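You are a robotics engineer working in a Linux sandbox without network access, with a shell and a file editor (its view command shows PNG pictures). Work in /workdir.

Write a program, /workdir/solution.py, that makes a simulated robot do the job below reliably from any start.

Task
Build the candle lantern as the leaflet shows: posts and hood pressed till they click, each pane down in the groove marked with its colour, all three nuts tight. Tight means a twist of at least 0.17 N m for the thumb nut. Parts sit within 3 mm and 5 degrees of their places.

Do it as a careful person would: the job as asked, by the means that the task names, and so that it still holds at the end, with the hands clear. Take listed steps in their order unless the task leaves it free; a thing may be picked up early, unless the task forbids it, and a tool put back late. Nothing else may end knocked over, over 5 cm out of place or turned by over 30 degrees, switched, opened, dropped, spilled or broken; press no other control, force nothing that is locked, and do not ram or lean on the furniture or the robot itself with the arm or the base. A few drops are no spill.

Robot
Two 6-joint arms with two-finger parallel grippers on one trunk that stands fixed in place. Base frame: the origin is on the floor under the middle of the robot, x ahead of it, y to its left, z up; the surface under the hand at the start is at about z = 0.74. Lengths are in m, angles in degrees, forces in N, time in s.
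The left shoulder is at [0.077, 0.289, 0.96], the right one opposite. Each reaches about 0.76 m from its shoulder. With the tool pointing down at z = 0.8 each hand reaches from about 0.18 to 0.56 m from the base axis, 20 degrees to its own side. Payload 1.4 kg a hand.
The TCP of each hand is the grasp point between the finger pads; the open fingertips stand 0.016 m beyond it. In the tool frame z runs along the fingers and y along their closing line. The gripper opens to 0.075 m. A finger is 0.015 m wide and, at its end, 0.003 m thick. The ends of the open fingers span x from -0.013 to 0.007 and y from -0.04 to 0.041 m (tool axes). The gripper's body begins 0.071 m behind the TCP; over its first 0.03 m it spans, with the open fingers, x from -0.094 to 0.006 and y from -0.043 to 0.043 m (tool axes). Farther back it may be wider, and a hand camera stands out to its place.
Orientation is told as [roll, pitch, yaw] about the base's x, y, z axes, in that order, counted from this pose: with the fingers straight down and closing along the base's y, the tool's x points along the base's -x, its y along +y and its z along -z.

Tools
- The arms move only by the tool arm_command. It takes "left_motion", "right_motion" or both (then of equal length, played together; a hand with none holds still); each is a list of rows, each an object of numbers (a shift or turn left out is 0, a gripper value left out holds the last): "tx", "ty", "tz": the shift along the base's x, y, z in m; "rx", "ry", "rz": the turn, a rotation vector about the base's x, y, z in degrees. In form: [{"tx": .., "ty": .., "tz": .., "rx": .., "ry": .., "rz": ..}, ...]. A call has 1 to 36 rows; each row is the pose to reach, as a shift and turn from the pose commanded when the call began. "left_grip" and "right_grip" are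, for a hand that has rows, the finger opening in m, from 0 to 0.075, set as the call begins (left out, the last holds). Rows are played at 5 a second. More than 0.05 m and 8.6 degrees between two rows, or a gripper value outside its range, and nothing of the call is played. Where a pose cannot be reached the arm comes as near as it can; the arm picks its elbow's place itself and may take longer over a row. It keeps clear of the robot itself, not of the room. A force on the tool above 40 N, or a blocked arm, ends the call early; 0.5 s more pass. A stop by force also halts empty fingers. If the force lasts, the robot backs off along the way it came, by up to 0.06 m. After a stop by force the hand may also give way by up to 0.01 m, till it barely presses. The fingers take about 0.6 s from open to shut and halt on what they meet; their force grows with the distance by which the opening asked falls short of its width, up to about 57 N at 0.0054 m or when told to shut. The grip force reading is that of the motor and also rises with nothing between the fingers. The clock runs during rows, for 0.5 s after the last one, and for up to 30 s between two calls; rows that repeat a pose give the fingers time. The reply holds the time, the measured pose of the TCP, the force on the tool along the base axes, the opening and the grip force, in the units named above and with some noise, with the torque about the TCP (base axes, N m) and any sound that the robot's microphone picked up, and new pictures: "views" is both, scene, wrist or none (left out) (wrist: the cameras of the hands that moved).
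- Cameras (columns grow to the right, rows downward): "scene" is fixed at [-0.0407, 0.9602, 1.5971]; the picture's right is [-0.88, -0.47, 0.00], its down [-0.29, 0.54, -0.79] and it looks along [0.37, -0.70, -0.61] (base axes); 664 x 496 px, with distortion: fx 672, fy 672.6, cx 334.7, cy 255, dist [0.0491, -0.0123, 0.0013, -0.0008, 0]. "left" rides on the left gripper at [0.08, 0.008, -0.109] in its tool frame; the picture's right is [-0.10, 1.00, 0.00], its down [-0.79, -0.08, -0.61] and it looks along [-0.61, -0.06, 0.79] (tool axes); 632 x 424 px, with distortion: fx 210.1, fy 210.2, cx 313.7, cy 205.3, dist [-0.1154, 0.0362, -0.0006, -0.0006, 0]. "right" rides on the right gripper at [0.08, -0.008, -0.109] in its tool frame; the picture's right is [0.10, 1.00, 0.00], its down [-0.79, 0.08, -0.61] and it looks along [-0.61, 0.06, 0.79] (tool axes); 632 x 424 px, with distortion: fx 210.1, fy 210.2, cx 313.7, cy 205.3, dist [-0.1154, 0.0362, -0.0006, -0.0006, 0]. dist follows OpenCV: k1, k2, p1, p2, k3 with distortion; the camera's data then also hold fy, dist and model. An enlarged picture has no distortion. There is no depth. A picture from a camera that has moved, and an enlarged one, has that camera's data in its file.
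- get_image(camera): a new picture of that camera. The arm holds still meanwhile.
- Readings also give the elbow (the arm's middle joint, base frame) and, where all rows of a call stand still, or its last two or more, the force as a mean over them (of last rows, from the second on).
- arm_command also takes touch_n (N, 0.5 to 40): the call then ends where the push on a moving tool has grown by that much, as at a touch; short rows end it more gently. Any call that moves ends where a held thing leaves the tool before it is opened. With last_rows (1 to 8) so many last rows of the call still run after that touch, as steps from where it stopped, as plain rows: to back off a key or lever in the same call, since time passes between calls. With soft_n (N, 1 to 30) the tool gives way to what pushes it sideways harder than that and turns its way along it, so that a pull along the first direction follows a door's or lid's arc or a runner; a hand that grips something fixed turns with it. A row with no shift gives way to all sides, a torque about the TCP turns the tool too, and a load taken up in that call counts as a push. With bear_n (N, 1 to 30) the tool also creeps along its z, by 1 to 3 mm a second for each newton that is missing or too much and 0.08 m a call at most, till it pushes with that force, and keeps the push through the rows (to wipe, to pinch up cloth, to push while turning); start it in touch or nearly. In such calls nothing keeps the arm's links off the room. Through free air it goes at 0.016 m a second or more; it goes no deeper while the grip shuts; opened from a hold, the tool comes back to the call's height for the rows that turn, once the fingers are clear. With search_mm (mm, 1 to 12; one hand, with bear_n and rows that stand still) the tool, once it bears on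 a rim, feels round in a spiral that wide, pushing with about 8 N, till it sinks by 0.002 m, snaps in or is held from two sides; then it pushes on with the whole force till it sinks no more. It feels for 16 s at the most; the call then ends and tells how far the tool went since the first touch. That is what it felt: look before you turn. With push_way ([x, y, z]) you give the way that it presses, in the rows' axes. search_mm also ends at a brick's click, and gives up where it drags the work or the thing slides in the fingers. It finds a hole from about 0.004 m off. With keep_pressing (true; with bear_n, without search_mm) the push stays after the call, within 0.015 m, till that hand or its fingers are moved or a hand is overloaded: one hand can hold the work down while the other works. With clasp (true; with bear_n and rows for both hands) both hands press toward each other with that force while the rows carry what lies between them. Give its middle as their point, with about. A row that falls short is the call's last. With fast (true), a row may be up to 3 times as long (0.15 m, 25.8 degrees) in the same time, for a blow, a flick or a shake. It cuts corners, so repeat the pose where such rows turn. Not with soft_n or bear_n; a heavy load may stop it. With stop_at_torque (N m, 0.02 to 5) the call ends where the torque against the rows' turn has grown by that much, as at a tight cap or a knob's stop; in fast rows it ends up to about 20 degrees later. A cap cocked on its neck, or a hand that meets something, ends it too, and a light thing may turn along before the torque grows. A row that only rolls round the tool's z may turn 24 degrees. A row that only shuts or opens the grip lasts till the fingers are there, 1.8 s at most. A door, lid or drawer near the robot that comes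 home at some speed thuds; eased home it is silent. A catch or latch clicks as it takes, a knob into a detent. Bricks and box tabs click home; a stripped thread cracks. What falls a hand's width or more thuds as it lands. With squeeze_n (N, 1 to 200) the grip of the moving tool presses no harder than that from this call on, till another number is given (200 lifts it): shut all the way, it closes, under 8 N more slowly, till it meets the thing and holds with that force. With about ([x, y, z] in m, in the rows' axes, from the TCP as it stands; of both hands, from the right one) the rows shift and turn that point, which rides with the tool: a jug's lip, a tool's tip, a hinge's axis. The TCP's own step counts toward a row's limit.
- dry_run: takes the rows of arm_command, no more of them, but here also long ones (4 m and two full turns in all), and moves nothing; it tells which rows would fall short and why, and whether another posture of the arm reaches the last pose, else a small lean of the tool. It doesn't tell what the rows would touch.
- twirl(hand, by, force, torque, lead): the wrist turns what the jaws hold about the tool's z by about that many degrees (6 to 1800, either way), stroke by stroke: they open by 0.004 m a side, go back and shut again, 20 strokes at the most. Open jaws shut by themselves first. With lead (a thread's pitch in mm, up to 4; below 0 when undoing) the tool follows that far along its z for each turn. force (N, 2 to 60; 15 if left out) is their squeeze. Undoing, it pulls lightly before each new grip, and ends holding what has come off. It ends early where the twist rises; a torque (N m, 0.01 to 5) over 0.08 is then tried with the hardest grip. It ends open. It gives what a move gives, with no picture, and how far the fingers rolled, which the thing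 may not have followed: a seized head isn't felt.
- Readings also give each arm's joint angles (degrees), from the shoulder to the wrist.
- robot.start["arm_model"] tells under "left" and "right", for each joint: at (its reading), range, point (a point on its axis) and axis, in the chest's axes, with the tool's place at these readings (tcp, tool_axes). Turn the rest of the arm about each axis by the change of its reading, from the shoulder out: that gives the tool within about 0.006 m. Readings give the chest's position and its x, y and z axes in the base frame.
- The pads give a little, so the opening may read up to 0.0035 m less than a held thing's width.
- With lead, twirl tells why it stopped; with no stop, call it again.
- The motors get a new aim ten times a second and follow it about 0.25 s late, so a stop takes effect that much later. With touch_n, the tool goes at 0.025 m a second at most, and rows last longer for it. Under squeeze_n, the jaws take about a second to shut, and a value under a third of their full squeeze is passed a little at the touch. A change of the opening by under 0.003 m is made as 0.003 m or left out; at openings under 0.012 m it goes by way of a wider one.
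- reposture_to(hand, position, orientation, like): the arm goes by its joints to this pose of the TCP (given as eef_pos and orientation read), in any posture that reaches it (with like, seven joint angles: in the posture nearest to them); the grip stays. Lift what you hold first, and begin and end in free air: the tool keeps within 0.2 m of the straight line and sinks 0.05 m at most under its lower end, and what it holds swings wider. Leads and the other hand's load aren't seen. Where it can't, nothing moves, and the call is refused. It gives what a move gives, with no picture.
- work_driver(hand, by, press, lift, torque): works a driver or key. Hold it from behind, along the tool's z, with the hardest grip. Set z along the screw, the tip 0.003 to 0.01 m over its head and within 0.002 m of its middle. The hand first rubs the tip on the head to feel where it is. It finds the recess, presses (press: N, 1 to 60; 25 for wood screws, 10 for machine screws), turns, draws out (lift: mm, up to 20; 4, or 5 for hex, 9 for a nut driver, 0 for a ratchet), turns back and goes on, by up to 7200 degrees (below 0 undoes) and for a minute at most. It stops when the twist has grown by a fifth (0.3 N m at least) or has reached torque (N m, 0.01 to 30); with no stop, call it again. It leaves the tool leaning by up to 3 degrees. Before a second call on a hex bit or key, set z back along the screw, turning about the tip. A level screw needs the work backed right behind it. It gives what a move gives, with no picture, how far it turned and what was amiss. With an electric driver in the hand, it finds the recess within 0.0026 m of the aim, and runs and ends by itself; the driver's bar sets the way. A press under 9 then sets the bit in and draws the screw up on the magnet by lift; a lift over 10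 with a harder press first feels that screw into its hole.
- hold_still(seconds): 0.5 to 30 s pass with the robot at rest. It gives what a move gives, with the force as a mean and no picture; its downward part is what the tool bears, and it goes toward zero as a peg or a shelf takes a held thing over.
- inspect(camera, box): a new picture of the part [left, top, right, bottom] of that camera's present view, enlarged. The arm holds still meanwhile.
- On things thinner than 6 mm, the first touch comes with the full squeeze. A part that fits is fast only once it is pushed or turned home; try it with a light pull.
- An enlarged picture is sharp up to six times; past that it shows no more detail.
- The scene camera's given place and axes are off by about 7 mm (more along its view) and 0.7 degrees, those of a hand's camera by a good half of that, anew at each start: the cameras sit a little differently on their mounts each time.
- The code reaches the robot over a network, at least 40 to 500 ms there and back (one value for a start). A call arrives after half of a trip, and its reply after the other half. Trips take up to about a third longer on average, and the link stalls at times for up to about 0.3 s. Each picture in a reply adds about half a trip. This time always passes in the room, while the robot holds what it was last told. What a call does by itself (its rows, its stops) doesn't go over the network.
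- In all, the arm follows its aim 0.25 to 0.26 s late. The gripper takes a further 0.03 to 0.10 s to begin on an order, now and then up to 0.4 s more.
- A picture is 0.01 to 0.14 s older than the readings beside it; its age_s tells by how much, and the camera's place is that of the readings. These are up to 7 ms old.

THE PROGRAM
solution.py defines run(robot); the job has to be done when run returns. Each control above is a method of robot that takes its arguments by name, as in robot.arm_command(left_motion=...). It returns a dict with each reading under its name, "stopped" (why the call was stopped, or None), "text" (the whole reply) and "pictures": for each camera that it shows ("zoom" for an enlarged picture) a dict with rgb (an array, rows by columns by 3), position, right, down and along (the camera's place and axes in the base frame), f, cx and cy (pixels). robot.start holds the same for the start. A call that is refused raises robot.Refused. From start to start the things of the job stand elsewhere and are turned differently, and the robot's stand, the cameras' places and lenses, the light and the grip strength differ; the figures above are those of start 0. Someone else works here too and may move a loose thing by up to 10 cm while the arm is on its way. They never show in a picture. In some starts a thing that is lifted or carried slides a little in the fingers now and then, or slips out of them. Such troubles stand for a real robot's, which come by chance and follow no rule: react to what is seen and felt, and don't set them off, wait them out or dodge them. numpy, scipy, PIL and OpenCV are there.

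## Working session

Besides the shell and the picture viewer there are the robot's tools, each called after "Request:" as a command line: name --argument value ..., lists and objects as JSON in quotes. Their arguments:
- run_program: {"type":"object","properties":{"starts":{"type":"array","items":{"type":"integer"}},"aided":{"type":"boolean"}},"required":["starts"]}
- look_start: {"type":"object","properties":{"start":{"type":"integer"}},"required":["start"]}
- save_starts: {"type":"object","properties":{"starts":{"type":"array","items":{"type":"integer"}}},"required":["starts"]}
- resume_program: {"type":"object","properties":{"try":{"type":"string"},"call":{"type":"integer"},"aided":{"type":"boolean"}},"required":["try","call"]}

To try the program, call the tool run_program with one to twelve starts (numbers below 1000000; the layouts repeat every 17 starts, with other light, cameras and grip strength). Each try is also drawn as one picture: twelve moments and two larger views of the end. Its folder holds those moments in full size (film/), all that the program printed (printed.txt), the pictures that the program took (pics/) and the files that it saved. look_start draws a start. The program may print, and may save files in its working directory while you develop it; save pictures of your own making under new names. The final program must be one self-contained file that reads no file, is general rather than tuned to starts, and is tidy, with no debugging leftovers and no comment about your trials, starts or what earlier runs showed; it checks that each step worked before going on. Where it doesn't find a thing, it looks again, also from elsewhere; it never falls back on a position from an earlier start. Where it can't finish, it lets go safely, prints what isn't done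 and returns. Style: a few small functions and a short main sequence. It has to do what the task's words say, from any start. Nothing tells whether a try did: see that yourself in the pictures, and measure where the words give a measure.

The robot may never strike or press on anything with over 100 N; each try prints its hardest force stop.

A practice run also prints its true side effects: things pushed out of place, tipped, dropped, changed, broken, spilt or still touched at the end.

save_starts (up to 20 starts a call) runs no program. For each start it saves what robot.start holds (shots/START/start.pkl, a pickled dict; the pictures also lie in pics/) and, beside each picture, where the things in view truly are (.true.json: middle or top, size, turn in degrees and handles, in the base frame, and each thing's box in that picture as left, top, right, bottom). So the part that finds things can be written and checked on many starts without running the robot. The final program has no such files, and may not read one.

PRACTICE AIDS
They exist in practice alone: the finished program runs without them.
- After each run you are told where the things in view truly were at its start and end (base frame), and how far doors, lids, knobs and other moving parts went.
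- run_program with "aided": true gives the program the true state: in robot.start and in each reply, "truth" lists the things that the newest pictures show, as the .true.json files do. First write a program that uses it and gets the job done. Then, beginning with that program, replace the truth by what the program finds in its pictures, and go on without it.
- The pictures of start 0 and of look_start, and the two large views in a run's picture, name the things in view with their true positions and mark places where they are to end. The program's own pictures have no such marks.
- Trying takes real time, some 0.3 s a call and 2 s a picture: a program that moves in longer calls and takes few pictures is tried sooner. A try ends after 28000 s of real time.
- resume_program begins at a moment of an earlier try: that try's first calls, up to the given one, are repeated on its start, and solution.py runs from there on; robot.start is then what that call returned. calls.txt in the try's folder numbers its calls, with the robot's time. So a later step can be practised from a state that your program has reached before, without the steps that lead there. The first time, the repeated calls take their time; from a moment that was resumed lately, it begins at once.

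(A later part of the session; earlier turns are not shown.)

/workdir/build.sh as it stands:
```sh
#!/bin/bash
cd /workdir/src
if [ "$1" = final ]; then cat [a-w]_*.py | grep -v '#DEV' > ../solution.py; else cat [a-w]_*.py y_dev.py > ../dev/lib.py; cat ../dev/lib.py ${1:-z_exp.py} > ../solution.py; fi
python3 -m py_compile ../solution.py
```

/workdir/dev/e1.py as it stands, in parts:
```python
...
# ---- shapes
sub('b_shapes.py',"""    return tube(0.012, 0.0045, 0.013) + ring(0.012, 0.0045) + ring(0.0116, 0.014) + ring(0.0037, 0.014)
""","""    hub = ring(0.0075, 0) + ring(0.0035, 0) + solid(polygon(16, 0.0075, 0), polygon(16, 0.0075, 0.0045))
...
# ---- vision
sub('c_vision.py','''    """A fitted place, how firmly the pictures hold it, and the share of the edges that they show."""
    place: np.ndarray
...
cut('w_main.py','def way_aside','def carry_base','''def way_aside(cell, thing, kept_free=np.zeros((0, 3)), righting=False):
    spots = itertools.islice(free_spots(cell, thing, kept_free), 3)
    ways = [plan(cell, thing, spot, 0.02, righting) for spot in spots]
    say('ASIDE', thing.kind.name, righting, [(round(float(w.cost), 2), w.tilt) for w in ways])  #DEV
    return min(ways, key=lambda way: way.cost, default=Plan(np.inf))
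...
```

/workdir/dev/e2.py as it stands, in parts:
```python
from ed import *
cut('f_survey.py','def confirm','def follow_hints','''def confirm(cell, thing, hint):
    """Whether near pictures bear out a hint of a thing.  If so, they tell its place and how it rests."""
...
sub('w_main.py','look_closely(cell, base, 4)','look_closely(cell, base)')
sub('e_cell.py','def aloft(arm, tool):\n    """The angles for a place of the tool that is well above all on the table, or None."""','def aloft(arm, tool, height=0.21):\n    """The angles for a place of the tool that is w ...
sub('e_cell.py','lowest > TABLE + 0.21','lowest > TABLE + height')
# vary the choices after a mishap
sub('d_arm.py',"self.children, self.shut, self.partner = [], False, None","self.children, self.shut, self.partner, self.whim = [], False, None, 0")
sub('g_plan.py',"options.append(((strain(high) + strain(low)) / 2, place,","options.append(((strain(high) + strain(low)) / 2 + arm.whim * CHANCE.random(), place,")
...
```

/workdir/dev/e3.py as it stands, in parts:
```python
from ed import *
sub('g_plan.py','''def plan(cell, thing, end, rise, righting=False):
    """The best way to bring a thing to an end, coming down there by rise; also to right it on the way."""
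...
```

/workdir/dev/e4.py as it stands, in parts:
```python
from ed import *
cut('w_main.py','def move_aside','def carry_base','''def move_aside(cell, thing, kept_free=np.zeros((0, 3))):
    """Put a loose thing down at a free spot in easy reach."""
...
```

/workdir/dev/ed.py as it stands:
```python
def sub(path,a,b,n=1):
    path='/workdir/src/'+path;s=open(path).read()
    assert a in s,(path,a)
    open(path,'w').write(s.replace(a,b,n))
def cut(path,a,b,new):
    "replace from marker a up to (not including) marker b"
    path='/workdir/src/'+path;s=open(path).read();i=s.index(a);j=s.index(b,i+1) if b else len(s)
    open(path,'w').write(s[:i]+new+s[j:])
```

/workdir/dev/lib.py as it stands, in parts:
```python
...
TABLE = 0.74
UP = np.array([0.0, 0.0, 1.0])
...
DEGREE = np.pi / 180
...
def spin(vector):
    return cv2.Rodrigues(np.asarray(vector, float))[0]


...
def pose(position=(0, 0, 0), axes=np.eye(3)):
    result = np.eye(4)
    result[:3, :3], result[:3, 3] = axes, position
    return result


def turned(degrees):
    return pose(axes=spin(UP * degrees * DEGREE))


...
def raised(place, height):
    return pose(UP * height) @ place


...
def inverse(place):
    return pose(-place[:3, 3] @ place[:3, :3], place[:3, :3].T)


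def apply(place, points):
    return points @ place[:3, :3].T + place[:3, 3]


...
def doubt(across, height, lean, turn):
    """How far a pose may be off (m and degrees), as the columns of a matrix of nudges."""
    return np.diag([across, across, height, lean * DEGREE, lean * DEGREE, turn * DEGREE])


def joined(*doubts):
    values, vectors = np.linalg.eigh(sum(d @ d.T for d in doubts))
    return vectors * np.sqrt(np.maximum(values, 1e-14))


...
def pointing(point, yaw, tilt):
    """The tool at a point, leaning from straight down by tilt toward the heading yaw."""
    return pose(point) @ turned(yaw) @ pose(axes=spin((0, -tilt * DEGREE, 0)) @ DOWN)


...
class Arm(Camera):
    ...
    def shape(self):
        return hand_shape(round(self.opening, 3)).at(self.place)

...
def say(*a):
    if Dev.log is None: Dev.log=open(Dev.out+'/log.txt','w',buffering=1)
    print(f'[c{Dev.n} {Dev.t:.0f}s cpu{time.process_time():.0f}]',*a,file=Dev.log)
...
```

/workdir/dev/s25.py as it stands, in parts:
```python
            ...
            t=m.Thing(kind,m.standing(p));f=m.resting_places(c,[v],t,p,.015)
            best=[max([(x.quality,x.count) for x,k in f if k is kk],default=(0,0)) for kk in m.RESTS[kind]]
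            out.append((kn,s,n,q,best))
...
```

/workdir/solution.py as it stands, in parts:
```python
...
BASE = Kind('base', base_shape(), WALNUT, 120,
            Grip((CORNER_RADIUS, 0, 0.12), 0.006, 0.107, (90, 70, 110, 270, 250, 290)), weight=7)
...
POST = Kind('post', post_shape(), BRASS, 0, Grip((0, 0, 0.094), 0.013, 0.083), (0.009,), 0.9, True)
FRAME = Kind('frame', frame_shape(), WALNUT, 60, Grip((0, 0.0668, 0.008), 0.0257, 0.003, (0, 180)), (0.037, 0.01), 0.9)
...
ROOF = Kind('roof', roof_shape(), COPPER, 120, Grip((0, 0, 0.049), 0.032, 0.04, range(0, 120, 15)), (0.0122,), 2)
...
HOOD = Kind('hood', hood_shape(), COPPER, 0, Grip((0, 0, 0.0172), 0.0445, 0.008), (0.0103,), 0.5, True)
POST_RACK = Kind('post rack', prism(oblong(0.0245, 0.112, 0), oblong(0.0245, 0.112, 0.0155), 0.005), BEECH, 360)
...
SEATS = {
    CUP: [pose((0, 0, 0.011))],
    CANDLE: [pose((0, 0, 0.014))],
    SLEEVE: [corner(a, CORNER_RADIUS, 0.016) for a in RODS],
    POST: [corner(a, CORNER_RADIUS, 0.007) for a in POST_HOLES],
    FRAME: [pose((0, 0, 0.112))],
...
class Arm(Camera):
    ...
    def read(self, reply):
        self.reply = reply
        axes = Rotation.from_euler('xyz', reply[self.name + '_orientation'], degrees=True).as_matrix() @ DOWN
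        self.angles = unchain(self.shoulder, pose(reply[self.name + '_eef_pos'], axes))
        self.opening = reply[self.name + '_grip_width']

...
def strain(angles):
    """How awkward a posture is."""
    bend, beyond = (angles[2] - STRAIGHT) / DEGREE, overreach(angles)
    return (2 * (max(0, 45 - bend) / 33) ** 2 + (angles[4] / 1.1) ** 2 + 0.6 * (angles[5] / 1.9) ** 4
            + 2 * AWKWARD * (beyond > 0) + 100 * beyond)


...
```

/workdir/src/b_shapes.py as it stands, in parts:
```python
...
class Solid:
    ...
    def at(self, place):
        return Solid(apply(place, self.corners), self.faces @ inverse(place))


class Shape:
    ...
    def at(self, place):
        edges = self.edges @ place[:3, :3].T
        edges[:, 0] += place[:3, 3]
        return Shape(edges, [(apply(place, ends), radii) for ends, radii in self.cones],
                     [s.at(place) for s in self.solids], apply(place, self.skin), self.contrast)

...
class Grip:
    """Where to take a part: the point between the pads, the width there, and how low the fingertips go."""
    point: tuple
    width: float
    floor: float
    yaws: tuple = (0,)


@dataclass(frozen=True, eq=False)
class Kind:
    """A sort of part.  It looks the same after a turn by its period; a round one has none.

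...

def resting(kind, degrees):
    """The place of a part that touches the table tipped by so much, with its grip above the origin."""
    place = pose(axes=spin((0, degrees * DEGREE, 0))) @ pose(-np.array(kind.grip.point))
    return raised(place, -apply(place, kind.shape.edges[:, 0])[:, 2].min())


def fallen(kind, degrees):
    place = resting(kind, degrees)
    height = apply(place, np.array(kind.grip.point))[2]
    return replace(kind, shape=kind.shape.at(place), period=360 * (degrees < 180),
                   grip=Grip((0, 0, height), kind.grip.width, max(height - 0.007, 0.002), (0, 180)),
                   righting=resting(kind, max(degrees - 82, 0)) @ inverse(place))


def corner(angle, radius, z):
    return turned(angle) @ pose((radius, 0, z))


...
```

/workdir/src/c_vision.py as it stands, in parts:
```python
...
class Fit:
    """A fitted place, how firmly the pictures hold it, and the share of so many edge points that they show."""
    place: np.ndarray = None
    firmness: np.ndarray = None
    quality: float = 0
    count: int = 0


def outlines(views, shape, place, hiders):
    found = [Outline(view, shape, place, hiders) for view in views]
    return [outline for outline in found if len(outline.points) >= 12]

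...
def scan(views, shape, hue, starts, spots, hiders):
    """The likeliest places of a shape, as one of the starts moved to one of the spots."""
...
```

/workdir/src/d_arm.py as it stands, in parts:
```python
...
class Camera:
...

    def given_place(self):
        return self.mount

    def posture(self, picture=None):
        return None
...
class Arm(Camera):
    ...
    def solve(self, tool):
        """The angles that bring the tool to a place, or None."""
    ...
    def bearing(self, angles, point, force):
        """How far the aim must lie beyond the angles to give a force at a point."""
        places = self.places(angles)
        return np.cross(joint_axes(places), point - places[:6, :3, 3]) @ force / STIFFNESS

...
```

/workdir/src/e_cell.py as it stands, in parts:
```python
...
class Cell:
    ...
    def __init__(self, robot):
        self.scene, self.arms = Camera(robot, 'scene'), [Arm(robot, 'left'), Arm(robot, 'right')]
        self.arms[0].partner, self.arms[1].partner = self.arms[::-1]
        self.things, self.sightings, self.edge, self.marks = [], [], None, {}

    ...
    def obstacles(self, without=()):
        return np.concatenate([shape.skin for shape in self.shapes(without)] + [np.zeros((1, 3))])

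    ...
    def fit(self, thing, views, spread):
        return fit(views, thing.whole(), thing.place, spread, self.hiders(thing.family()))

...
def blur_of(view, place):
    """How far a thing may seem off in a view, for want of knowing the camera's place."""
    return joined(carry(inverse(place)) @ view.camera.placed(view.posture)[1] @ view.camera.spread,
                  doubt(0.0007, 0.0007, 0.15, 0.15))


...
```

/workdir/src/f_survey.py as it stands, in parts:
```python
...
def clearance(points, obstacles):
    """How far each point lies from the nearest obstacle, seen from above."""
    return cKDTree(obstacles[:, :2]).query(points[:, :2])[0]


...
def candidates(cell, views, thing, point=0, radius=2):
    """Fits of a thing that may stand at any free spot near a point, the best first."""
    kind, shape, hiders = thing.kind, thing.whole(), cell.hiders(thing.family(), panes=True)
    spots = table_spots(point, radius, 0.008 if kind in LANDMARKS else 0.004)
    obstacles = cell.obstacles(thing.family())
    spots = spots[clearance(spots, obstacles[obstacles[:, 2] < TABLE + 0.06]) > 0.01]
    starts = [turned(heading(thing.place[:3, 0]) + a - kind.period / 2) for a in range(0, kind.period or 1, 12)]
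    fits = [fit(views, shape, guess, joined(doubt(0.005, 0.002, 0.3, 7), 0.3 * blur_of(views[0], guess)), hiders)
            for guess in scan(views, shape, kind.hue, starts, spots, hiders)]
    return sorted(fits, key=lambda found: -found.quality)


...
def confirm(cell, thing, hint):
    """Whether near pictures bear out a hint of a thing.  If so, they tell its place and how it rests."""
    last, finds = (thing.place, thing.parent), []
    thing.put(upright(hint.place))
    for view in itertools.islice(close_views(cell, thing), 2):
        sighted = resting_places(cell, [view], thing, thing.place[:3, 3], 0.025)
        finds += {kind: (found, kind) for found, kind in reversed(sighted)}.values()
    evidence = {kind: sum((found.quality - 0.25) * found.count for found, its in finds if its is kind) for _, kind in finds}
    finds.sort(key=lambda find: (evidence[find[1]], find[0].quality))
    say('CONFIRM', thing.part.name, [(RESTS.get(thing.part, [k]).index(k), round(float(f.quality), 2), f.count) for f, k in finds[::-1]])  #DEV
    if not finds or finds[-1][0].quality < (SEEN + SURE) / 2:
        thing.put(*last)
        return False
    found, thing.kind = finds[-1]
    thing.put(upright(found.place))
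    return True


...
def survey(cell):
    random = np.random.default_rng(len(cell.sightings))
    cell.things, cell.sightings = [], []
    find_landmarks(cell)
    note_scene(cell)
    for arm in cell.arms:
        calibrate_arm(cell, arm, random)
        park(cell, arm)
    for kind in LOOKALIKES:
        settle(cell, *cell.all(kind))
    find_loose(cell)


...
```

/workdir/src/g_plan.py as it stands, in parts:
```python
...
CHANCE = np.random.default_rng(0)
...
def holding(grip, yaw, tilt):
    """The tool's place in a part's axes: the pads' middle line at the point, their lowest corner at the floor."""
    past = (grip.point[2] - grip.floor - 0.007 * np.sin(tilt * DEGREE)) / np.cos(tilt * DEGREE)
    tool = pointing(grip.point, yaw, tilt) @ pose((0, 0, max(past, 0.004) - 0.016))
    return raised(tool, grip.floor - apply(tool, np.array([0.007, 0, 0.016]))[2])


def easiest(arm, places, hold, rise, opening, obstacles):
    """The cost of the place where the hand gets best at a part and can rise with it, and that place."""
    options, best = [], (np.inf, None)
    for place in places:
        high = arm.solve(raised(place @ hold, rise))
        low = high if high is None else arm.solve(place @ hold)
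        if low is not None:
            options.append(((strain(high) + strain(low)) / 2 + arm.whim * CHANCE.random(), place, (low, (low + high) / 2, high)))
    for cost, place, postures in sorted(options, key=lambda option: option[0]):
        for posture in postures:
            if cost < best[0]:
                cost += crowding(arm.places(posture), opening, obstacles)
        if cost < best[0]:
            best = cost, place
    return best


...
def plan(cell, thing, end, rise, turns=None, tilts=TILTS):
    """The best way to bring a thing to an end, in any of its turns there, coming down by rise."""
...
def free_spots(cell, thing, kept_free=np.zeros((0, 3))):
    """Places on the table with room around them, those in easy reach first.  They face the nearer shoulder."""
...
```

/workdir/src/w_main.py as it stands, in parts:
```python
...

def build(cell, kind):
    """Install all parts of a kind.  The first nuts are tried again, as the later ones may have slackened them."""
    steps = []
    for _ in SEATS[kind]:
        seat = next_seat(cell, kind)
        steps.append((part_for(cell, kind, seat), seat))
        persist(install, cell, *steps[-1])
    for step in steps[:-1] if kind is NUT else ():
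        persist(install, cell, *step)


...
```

```bash
cd /workdir/dev && python3 - <<'E'
from ed import *
sub('b_shapes.py','''    """Where to take a part: the point between the pads, the width there, and how low the fingertips go."""
    point: tuple
    width: float
    floor: float
    yaws: tuple = (0,)
''','''    """Where to take a part: the point between the pads, the width there, and how low the fingertips go.

    They come at one of the yaws, and reach at least so far past the point.
    """
    point: tuple
    width: float
    floor: float
    yaws: tuple = (0,)
    past: float = 0.004
''')
cut('b_shapes.py','def resting(','def corner(','''def resting(kind, degrees):
    """The place of a part that touches the table tipped by so much, with its middle above the origin."""
    points = kind.shape.edges[:, 0]
    place = pose(axes=spin((0, degrees * DEGREE, 0))) @ pose(-UP * points[:, 2].max() / 2)
    return raised(place, -apply(place, points)[:, 2].min())


def fallen(kind, degrees):
    place, flat = resting(kind, degrees), degrees == 180
    point = apply(place, np.array(kind.grip.point))
    grip = Grip(tuple(point), kind.grip.width, max(point[2] - 0.007, 0.002), (0, 180), 0.009 if flat else 0.004)
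    return replace(kind, shape=kind.shape.at(place), period=0 if flat else 360, grip=grip,
                   righting=resting(kind, max(degrees - 82, 0)) @ inverse(place))


''')
cut('g_plan.py','    past = (grip.point','def easiest(','''    past = (grip.point[2] - grip.floor - 0.007 * abs(np.sin(tilt * DEGREE))) / np.cos(tilt * DEGREE)
    tool = pointing(grip.point, yaw, tilt) @ pose((0, 0, max(past, grip.past) - 0.016))
    return raised(tool, grip.floor - apply(tool, np.array([(0.007, 0, 0.016), (-0.005, 0, 0.016)]))[:, 2].min())


''')
sub('c_vision.py','''    count: int = 0
''','''    count: int = 0

    @property
    def evidence(self):
        return (self.quality - 0.15) * self.count
''')
sub('f_survey.py','''    spots = spots[clearance(spots, obstacles[obstacles[:, 2] < TABLE + 0.06]) > 0.01]
''','''    spots = spots[(clearance(spots, obstacles[obstacles[:, 2] < TABLE + 0.06]) > 0.01) & (spots[:, 0] > cell.edge)]
''')
sub('f_survey.py','''    fits = [fit(views, shape, guess, joined(doubt(0.005, 0.002, 0.3, 7), 0.3 * blur_of(views[0], guess)), hiders)
            for guess in scan(views, shape, kind.hue, starts, spots, hiders)]
''','''    guesses = [guess @ turned(a) for guess in scan(views, shape, kind.hue, starts, spots, hiders)
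               for a in range(0, kind.period or 1, 180)]
    fits = [fit(views, shape, guess, joined(doubt(0.005, 0.002, 0.3, 7), 0.3 * blur_of(views[0], guess)), hiders)
            for guess in guesses]
''')
sub('e_cell.py','self.things, self.sightings, self.edge, self.marks = [], [], None, {}','self.things, self.sightings, self.edge, self.marks = [], [], 0, {}')
sub('f_survey.py','cell.things, cell.sightings = [], []','cell.things, cell.sightings, cell.edge = [], [], 0')
cut('f_survey.py','        finds += {kind: (found, kind)','    say(\'CONFIRM\'','''        sighted.sort(key=lambda find: find[0].evidence)
        finds += {kind: (found, kind) for found, kind in sighted}.values()
    evidence = {kind: sum(found.evidence for found, its in finds if its is kind) for _, kind in finds}
    finds.sort(key=lambda find: (evidence[find[1]], find[0].evidence))
''')
E
cd /workdir && ./build.sh && sed -i 's/(q-.25)/(q-.15)/g; s/max(\[(x.quality,x.count) for x,k in f if k is kk\],default=(0,0))/max([(x.quality,x.count) for x,k in f if k is kk],default=(0,0),key=lambda b:(b[0]-.15)*b[1])/' dev/s25.py && cd dev && time python3 s25.py 2>&1 | cut -c1-120 | awk '{print}' | (head -200 > ../tmp/s25.out; grep -c . ../tmp/s25.out; grep WRONG ../tmp/s25.out; grep nut ../tmp/s25.out | head -50)
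```

```text
111
nut 4 95 0.62 0.63/79 0.23/94 0.28/102 | ev [38, 7, 14] 
nut 4 798 0.52 0.51/79 0.15/79 0.24/101 | ev [29, 0, 9] 
nut 4 945 0.6 0.59/79 0.33/102 0.35/99 | ev [34, 18, 20] 
nut 5 94 0.54 0.55/78 0.20/94 0.26/100 | ev [31, 5, 11] 
nut 5 107 0.56 0.56/79 0.22/93 0.32/102 | ev [33, 7, 17] 
nut 5 846 0.66 0.66/79 0.31/101 0.31/98 | ev [41, 16, 16] 
nut 5 963 0.54 0.54/79 0.24/101 0.22/95 | ev [31, 9, 7] 
nut 5 978 0.57 0.57/79 0.38/79 0.34/102 | ev [33, 18, 20] 
nut 5 1166 0.61 0.60/78 0.25/94 0.36/102 | ev [35, 10, 21] 
nut 7 118 0.53 0.53/79 0.22/94 0.30/101 | ev [30, 6, 16] 
nut 7 745 0.6 0.60/78 0.25/79 0.30/100 | ev [35, 8, 15] 
nut 7 871 0.49 0.49/79 0.19/100 0.20/95 | ev [27, 4, 4] 
nut 7 888 0.63 0.64/79 0.24/79 0.30/97 | ev [39, 7, 15] 
nut 7 1042 0.57 0.57/78 0.22/79 0.33/102 | ev [33, 6, 19] 
nut 8 95 0.63 0.63/79 0.24/95 0.37/100 | ev [38, 8, 22] 
nut 8 110 0.71 0.71/79 0.35/98 0.41/100 | ev [44, 19, 26] 
nut 8 792 0.5 0.51/78 0.23/94 0.31/100 | ev [28, 8, 16] 
nut 8 909 0.72 0.73/79 0.23/97 0.38/98 | ev [46, 8, 22] 
nut 8 1064 0.68 0.68/78 0.32/79 0.35/102 | ev [41, 13, 20] 
nut 12 99 0.68 0.68/79 0.25/93 0.35/102 | ev [42, 9, 21] 
nut 12 113 0.58 0.60/78 0.22/94 0.29/101 | ev [35, 6, 14] 
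nut 12 789 0.72 0.73/79 0.22/101 0.37/98 | ev [46, 7, 21] 
nut 12 923 0.55 0.54/79 0.26/96 0.29/101 | ev [31, 11, 14] 
nut 12 980 0.6 0.62/79 0.28/94 0.30/101 | ev [37, 12, 15] 
nut 14 95 0.54 0.54/79 0.20/94 0.26/100 | ev [31, 5, 11] 
nut 14 726 0.69 0.69/79 0.28/79 0.35/97 | ev [43, 11, 20] 
nut 14 850 0.62 0.61/78 0.22/95 0.28/100 | ev [36, 6, 13] 
nut 14 967 0.57 0.57/79 0.20/93 0.27/101 | ev [33, 4, 12] 
nut 15 101 0.52 0.52/79 0.23/79 0.29/101 | ev [29, 7, 14] 
nut 15 760 0.55 0.54/79 0.21/95 0.28/101 | ev [30, 6, 13] 
nut 15 907 0.65 0.65/79 0.30/79 0.32/98 | ev [40, 12, 16] 
nut 15 1059 0.49 0.49/79 0.21/80 0.25/101 | ev [27, 5, 10] 
nut 16 104 0.65 0.66/78 0.26/94 0.36/100 | ev [40, 10, 21] 
nut 16 712 0.54 0.54/79 0.22/100 0.22/93 | ev [31, 7, 7] 
nut 16 725 0.71 0.72/79 0.29/102 0.38/99 | ev [45, 14, 23] 
nut 16 853 0.58 0.58/79 0.25/79 0.31/101 | ev [34, 8, 16] 
nut 16 980 0.66 0.67/78 0.24/79 0.31/102 | ev [40, 7, 16] 
nut 17 104 0.55 0.55/79 0.23/94 0.24/101 | ev [31, 8, 9] 
nut 17 118 0.63 0.62/79 0.27/79 0.34/102 | ev [37, 10, 20] 
nut 17 134 0.65 0.65/79 0.27/94 0.31/102 | ev [39, 11, 16] 
nut 17 744 0.58 0.57/79 0.20/93 0.24/101 | ev [34, 4, 10] 
nut 17 878 0.57 0.58/79 0.25/95 0.29/101 | ev [34, 9, 14] 
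nut 17 1019 0.6 0.60/78 0.21/79 0.28/100 | ev [35, 4, 13] 
nut 18 100 0.55 0.55/79 0.27/103 0.30/102 | ev [31, 12, 15] 
nut 18 114 0.65 0.65/78 0.24/95 0.37/100 | ev [39, 8, 22] 
nut 18 775 0.69 0.71/78 0.35/79 0.38/98 | ev [44, 16, 22] 
nut 18 881 0.62 0.62/79 0.33/79 0.32/99 | ev [37, 14, 17] 
nut 18 1017 0.58 0.58/78 0.20/94 0.30/101 | ev [34, 5, 16] 
nut 20 95 0.58 0.58/78 0.24/92 0.31/100 | ev [33, 8, 16] 
nut 20 792 0.59 0.59/79 0.23/96 0.30/101 | ev [35, 7, 16] 
real	1m15.973s
user	1m14.258s
sys	0m1.362s
```

```bash
cd /workdir && (cd dev && timeout 500 python3 mock.py 4 2>&1 | tail -3) ; ./build.sh final && awk 'length>120{print FILENAME": "FNR": "length}' solution.py; wc solution.py; grep -n "say(\|mishap(" solution.py; python3 - <<'E'
import ast,re,collections
s=open('/workdir/solution.py').read()
names=collections.Counter(re.findall(r'[A-Za-z_]\w*',s))
t=ast.parse(s)
for n in ast.walk(t):
    if isinstance(n,(ast.FunctionDef,ast.ClassDef)) and names[n.name]<2: print('unused',n.name)
    if isinstance(n,ast.Name) and isinstance(n.ctx,ast.Store) and names[n.id]<2: print('unused var',n.id)
E
```

```text
4 {'rows': 5916, 'calls': 630, 'looks': 236} 104s ASIDE ASIDE cup:4.9/26 ASIDE PASS pane:1.6/42 STROKE28 ASIDE RAKE ASIDE STROKE19 STROKE28 STROKE28 STROKE19 ASIDE
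solution.py: 631: 128
solution.py: 853: 122
solution.py: 1307: 125
solution.py: 1313: 125
solution.py: 1574: 129
solution.py: 2073: 121
 2207 12166 99848 solution.py
unused __add__
unused given_place
```

```bash
cd /workdir && for n in 631 853 1307 1313 1574 2073; do sed -n ${n}p solution.py; done; grep -rn given_place dev/*.py | grep -v lib.py | head
```

```text
USUAL_LAGS = np.r_[[0] * 6, [-0.02] * 6, np.array([0.2, 0.12, 0.28, 0.3, 0.25, 0.33]) * DEGREE, 0, 0.08, 0.05, 0.05, 0.08, 0, 0]
        return np.c_[np.eye(6), np.diag(loads), np.diag(lead), np.diag(lead * abs(loads)), self.bearing(angles, held, UP)]
    marks = [t for t in cell.things if t.kind is BASE or t.kind in (ROOF, FRAME, POST_RACK) and t.place[1, 3] * arm.side > 0]
            yield thing, angles, np.linalg.solve(doubt(0.0005, 0.0005, 0.15, 0.15), slopes) * (0.3 / max(distance, 0.3)) ** 2
            options.append(((strain(high) + strain(low)) / 2 + arm.whim * CHANCE.random(), place, (low, (low + high) / 2, high)))
    ways = [plan(cell, thing, spot, 0.02, **options) for spot in itertools.islice(free_spots(cell, thing, kept_free), 3)]
```

```bash
cd /workdir/dev && python3 - <<'E'
from ed import *
sub('d_arm.py','''USUAL_LAGS = np.r_[[0] * 6, [-0.02] * 6, np.array([0.2, 0.12, 0.28, 0.3, 0.25, 0.33]) * DEGREE, 0, 0.08, 0.05, 0.05, 0.08, 0, 0]''',
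'''USUAL_LAGS = np.r_[[0] * 6, [-0.02] * 6, np.radians([0.2, 0.12, 0.28, 0.3, 0.25, 0.33]),
                   [0, 0.08, 0.05, 0.05, 0.08, 0], 0]''')
sub('d_arm.py','''        return np.c_[np.eye(6), np.diag(loads), np.diag(lead), np.diag(lead * abs(loads)), self.bearing(angles, held, UP)]''',
'''        return np.c_[np.eye(6), np.diag(loads), np.diag(lead), np.diag(lead * abs(loads)),
                     self.bearing(angles, held, UP)]''')
sub('d_arm.py','''    def given_place(self):
        return self.mount

''','')
sub('f_survey.py','''    marks = [t for t in cell.things if t.kind is BASE or t.kind in (ROOF, FRAME, POST_RACK) and t.place[1, 3] * arm.side > 0]
''','''    marks = [t for t in cell.things
             if t.kind is BASE or t.kind in (ROOF, FRAME, POST_RACK) and t.place[1, 3] * arm.side > 0]
''')
sub('f_survey.py','''            yield thing, angles, np.linalg.solve(doubt(0.0005, 0.0005, 0.15, 0.15), slopes) * (0.3 / max(distance, 0.3)) ** 2
''','''            slopes *= (0.3 / max(distance, 0.3)) ** 2
            yield thing, angles, np.linalg.solve(doubt(0.0005, 0.0005, 0.15, 0.15), slopes)
''')
sub('g_plan.py','''            options.append(((strain(high) + strain(low)) / 2 + arm.whim * CHANCE.random(), place, (low, (low + high) / 2, high)))
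''','''            cost = (strain(high) + strain(low)) / 2 + arm.whim * CHANCE.random()
            options.append((cost, place, (low, (low + high) / 2, high)))
''')
sub('w_main.py','''    ways = [plan(cell, thing, spot, 0.02, **options) for spot in itertools.islice(free_spots(cell, thing, kept_free), 3)]
''','''    spots = itertools.islice(free_spots(cell, thing, kept_free), 3)
    ways = [plan(cell, thing, spot, 0.02, **options) for spot in spots]
''')
sub('w_main.py','''            build(cell, kind)
    except''','''            build(cell, kind)
        if cell.clicks < len(SEATS[POST] + SEATS[HOOD]):
            print('A post or the hood may not be clicked in: a click is missing.')
    except''')
E
cd /workdir && ./build.sh final && cp solution.py tmp/final_v1.py && awk 'length>120' solution.py
```

```text
(no output)
```

Request:
run_program --starts '[108,114]'

```text
start 108: the program ran to its end; ended at 2980 s after 1463 calls; force stops 0; side effects: none; picture: runs/022_start108/film.png
truly, at the start (base frame, m): lantern base middle [0.57, 0.093, 0.815], turned 6.0 degrees; column sleeve middle [0.495, -0.197, 0.804], turned -88.0 degrees; column sleeve middle [0.496, -0.233, 0.804], turned -88.0 degrees; column sleeve middle [0.497, -0.269, 0.804], turned -88.0 degrees; candle cup middle [0.52, -0.375, 0.749], turned 36.0 degrees; lantern candle middle [0.522, 0.485, 0.775], turned -99.0 degrees; slotted frame middle [0.683, 0.302, 0.746], turned -172.0 degrees; orange pane middle [0.52, 0.393, 0.808], turned -30.0 degrees; teal pane middle [0.502, 0.362, 0.808], turned -30.0 degrees; orange pane middle [0.447, 0.268, 0.808], turned -30.0 degrees; teal pane middle [0.484, 0.331, 0.808], turned -30.0 degrees; orange pane middle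 [0.465, 0.3, 0.808], turned -30.0 degrees; teal pane middle [0.429, 0.237, 0.808], turned -30.0 degrees; copper roof middle [0.689, -0.132, 0.773], turned -86.0 degrees; corner post middle [0.491, -0.089, 0.804], turned -88.0 degrees; thumb nut middle [0.719, 0.15, 0.747], turned -72.0 degrees
truly, at the end (base frame, m): lantern base middle [0.447, 0.049, 0.815], turned -79.0 degrees; column sleeve middle [0.461, -0.024, 0.804], turned -49.0 degrees; column sleeve middle [0.504, 0.097, 0.804], turned -49.0 degrees; column sleeve middle [0.377, 0.073, 0.804], turned -34.0 degrees; candle cup middle [0.448, 0.049, 0.76], turned 76.0 degrees; lantern candle middle [0.448, 0.049, 0.789], turned -177.0 degrees; slotted frame middle [0.447, 0.049, 0.858], turned 161.0 degrees; orange pane middle [0.468, 0.109, 0.811], turned -19.0 degrees; teal pane middle [0.427, -0.012, 0.811], turned -19.0 degrees; orange pane middle [0.489, 0.001, 0.811], turned -139.0 degrees; teal pane middle [0.405, 0.098, 0.811], turned 41.0 degrees; orange pane middle [0.385, 0.037, 0.811], turned -79.0 degrees; teal pane middle [0.511, 0.061, 0.811], turned -79.0 degrees; copper roof middle [0.447, 0.048, 0.897], turned -79.0 degrees; corner post middle [0.517, 0.025, 0.804], turned -50.0 degrees; thumb nut middle [0.503, 0.097, 0.886], turned -156.0 degrees
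Mishap: the fingers missed the cup
Mishap: the post does not sit in its place
Mishap: the arm falls short
Mishap: the hood does not sit in its place

start 114: the program ran to its end; ended at 2659 s after 1253 calls; force stops 0; side effects: none; picture: runs/022_start114/film.png
truly, at the start (base frame, m): lantern base middle [0.517, 0.029, 0.815], turned -8.0 degrees; column sleeve middle [0.384, -0.226, 0.804], turned -97.0 degrees; column sleeve middle [0.38, -0.262, 0.804], turned -97.0 degrees; column sleeve middle [0.376, -0.298, 0.804], turned -97.0 degrees; candle cup middle [0.519, -0.461, 0.749], turned -34.0 degrees; lantern candle middle [0.593, 0.454, 0.775], turned -120.0 degrees; slotted frame middle [0.621, 0.322, 0.746], turned -4.0 degrees; orange pane middle [0.421, 0.391, 0.808], turned -17.0 degrees; teal pane middle [0.41, 0.357, 0.808], turned -17.0 degrees; orange pane middle [0.379, 0.254, 0.808], turned -17.0 degrees; teal pane middle [0.4, 0.323, 0.808], turned -17.0 degrees; orange pane middle [0.389, 0.288, 0.808], turned -17.0 degrees; teal pane middle [0.368, 0.219, 0.808], turned -17.0 degrees; copper roof middle [0.547, -0.2, 0.773], turned -72.0 degrees; corner post middle [0.397, -0.119, 0.804], turned -97.0 degrees; thumb nut middle [0.597, 0.195, 0.747], turned -7.0 degrees
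truly, at the end (base frame, m): lantern base middle [0.395, 0.039, 0.815], turned -89.0 degrees; column sleeve middle [0.396, -0.035, 0.804], turned -59.0 degrees; column sleeve middle [0.458, 0.077, 0.804], turned -59.0 degrees; column sleeve middle [0.33, 0.075, 0.804], turned -44.0 degrees; candle cup middle [0.395, 0.038, 0.76], turned 47.0 degrees; lantern candle middle [0.396, 0.037, 0.789], turned 165.0 degrees; slotted frame middle [0.394, 0.038, 0.858], turned -89.0 degrees; orange pane middle [0.425, 0.095, 0.811], turned -29.0 degrees; teal pane middle [0.361, 0.093, 0.811], turned 31.0 degrees; orange pane middle [0.428, -0.016, 0.811], turned 31.0 degrees; teal pane middle [0.364, -0.018, 0.811], turned -29.0 degrees; orange pane middle [0.331, 0.038, 0.811], turned -89.0 degrees; teal pane middle [0.459, 0.039, 0.811], turned -89.0 degrees; copper roof middle [0.394, 0.039, 0.897], turned 31.0 degrees; corner post middle [0.459, 0.003, 0.804], turned -104.0 degrees; thumb nut middle [0.458, 0.077, 0.886], turned -82.0 degrees
Mishap: the roof is not where it was
Mishap: stopped in row 11 (right hand): the held thing left the tool; the commanded pose is now the measured one
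```

View /workdir/runs/022_start108/film.png

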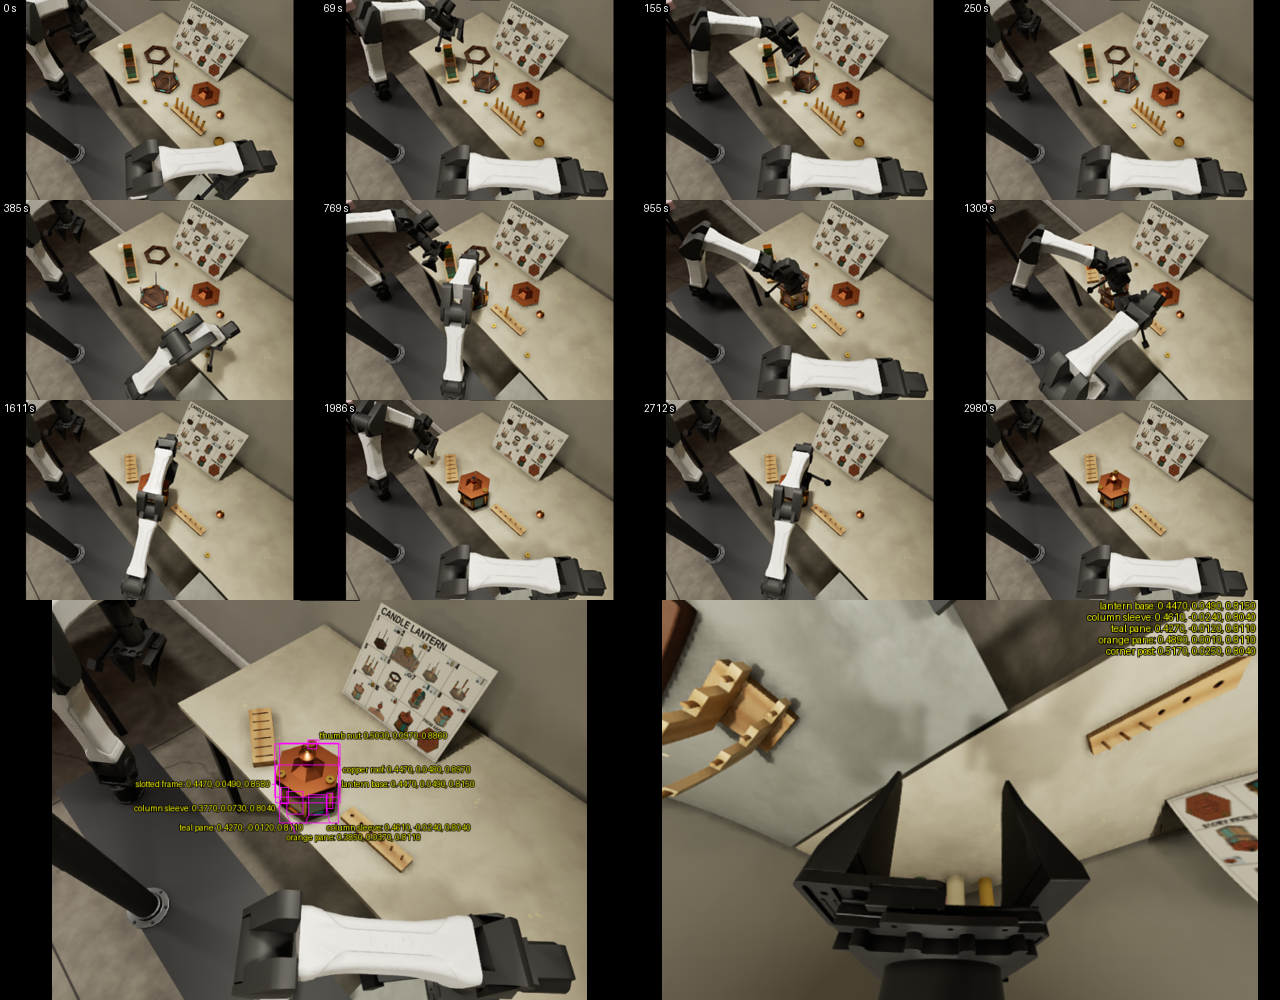

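```bash
cd /workdir; ls runs/022_start108 runs/022_start108/film; ls runs/022_start108/pics | wc -l; head -c 1500 runs/022_start108/calls.txt; du -sh runs; df -h /workdir | tail -1
```

```text
runs/022_start108:
calls.txt
film
film.png
pics
printed.txt
solution.py

runs/022_start108/film:
00_0s.png
01_69s.png
02_155s.png
03_250s.png
04_385s.png
05_769s.png
06_955s.png
07_1309s.png
08_1611s.png
09_1986s.png
10_2712s.png
11_2980s.png
758
1 0.8 s reposture_to
2 1.7 s reposture_to
3 4.7 s arm_command
4 7.6 s arm_command
5 7.7 s inspect
6 8.1 s inspect
7 8.4 s inspect
8 22.4 s inspect
9 22.9 s inspect
10 23.3 s inspect
11 23.9 s inspect
12 29.5 s arm_command
13 29.6 s inspect
14 30.1 s inspect
15 34.9 s arm_command
16 35.1 s inspect
17 35.5 s inspect
18 39.6 s arm_command
19 39.8 s inspect
20 45.3 s arm_command
21 45.5 s inspect
22 49.4 s arm_command
23 49.5 s inspect
24 53.0 s arm_command
25 53.1 s inspect
26 57.6 s arm_command
27 57.9 s inspect
28 62.1 s arm_command
29 62.3 s inspect
30 65.9 s arm_command
31 66.1 s inspect
32 69.3 s arm_command
33 69.5 s inspect
34 72.9 s arm_command
35 73.1 s inspect
36 76.1 s arm_command
37 76.3 s inspect
38 78.7 s arm_command
39 78.8 s inspect
40 83.9 s arm_command
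41 89.9 s arm_command
42 90.2 s inspect
43 90.6 s inspect
44 94.9 s arm_command
45 95.3 s inspect
46 95.7 s inspect
47 101.0 s arm_command
48 101.1 s inspect
49 107.0 s arm_command
50 107.2 s inspect
51 113.3 s arm_command
52 113.5 s inspect
53 117.2 s arm_command
54 117.3 s inspect
55 121.2 s arm_command
56 121.3 s inspect
57 125.6 s arm_command
58 125.7 s inspect
59 129.2 s arm_command
60 129.3 s inspect
61 133.8 s arm_command
62 133.9 s inspect
63 137.8 s arm_command
64 137.9 s inspect
65 140.4 s arm_command
66 140.5 s inspect
67 145.2 s arm_command
68 145.4 s inspect
69 150.6 s arm_command
70 155.5 s arm_command
71 155.7 s inspect
72 160.8 s arm_command
73 165.8 s arm_command
74 165.9 s inspect
75 171.2 s arm8.5G	runs
/dev/vda        252G   11G   71G  13% /
```

```bash
cd /workdir && ls runs/022_start108/pics | tail -5; cat runs/022_start108/printed.txt; python3 - <<'E'
import cv2,glob,numpy as np
ims=[]
for s in (108,114):
    fs=sorted(glob.glob(f'/workdir/runs/022_start{s}/pics/*.png'),key=lambda f:int(f.split('/')[-1].split('_')[0]))
    print(len(fs),fs[-2:])
    im=cv2.imread(sorted(glob.glob(f'/workdir/runs/022_start{s}/film/11*'))[0]);print(im.shape)
    ims.append(np.hstack([cv2.resize(im,(568,424))]+[cv2.resize(cv2.imread(f),(632,424))[::-1,::-1] for f in fs[-1:]]))
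cv2.imwrite('/workdir/tmp/a.png',np.vstack(ims))
E
```

```text
932_zoom.png
935_zoom.json
935_zoom.png
937_zoom.json
937_zoom.png
Mishap: the fingers missed the cup
Mishap: the post does not sit in its place
Mishap: the arm falls short
Mishap: the hood does not sit in its place
379 ['/workdir/runs/022_start108/pics/1522_zoom.png', '/workdir/runs/022_start108/pics/1523_zoom.png']
(400, 640, 3)
338 ['/workdir/runs/022_start114/pics/1308_zoom.png', '/workdir/runs/022_start114/pics/1309_zoom.png']
(400, 640, 3)
```

View /workdir/tmp/a.png

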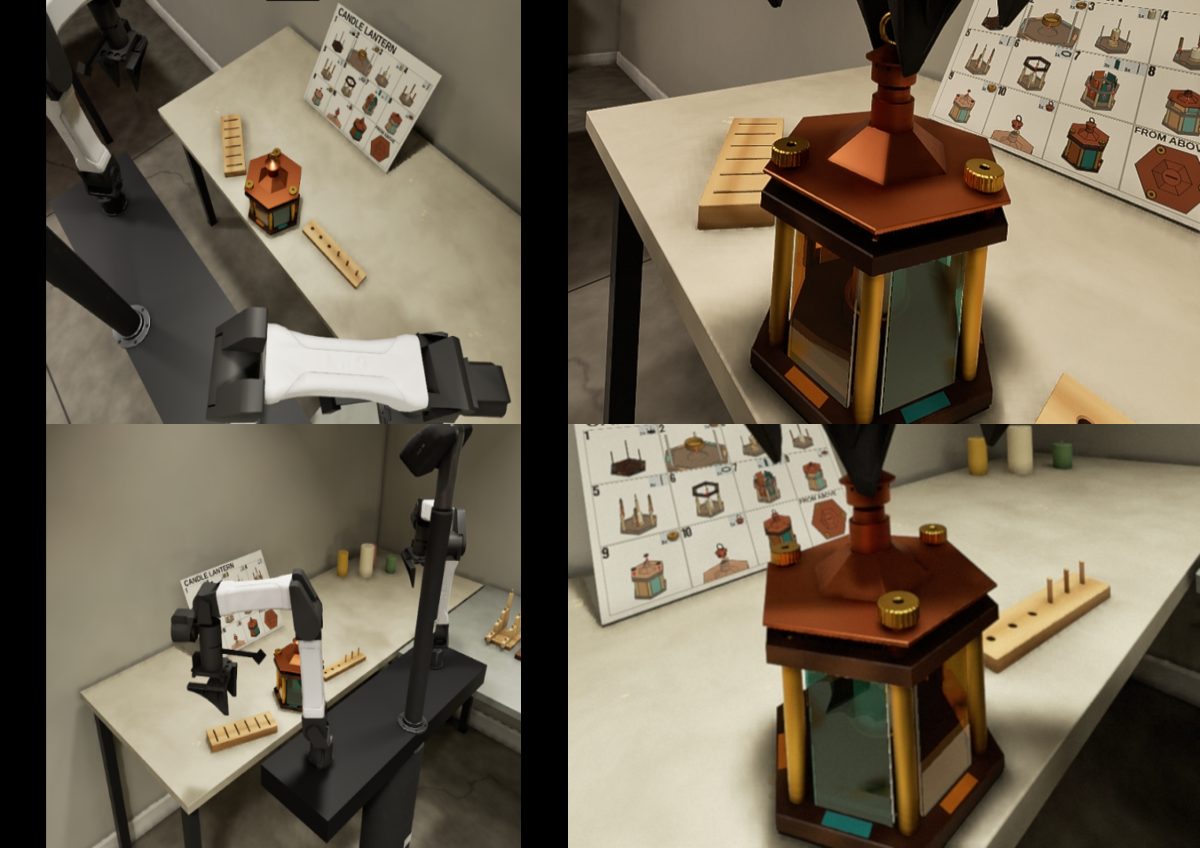

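```bash
cd /workdir && ./build.sh && cp -r src tmp/src_run023 && cat tmp/stop.txt
```

```text
none
```

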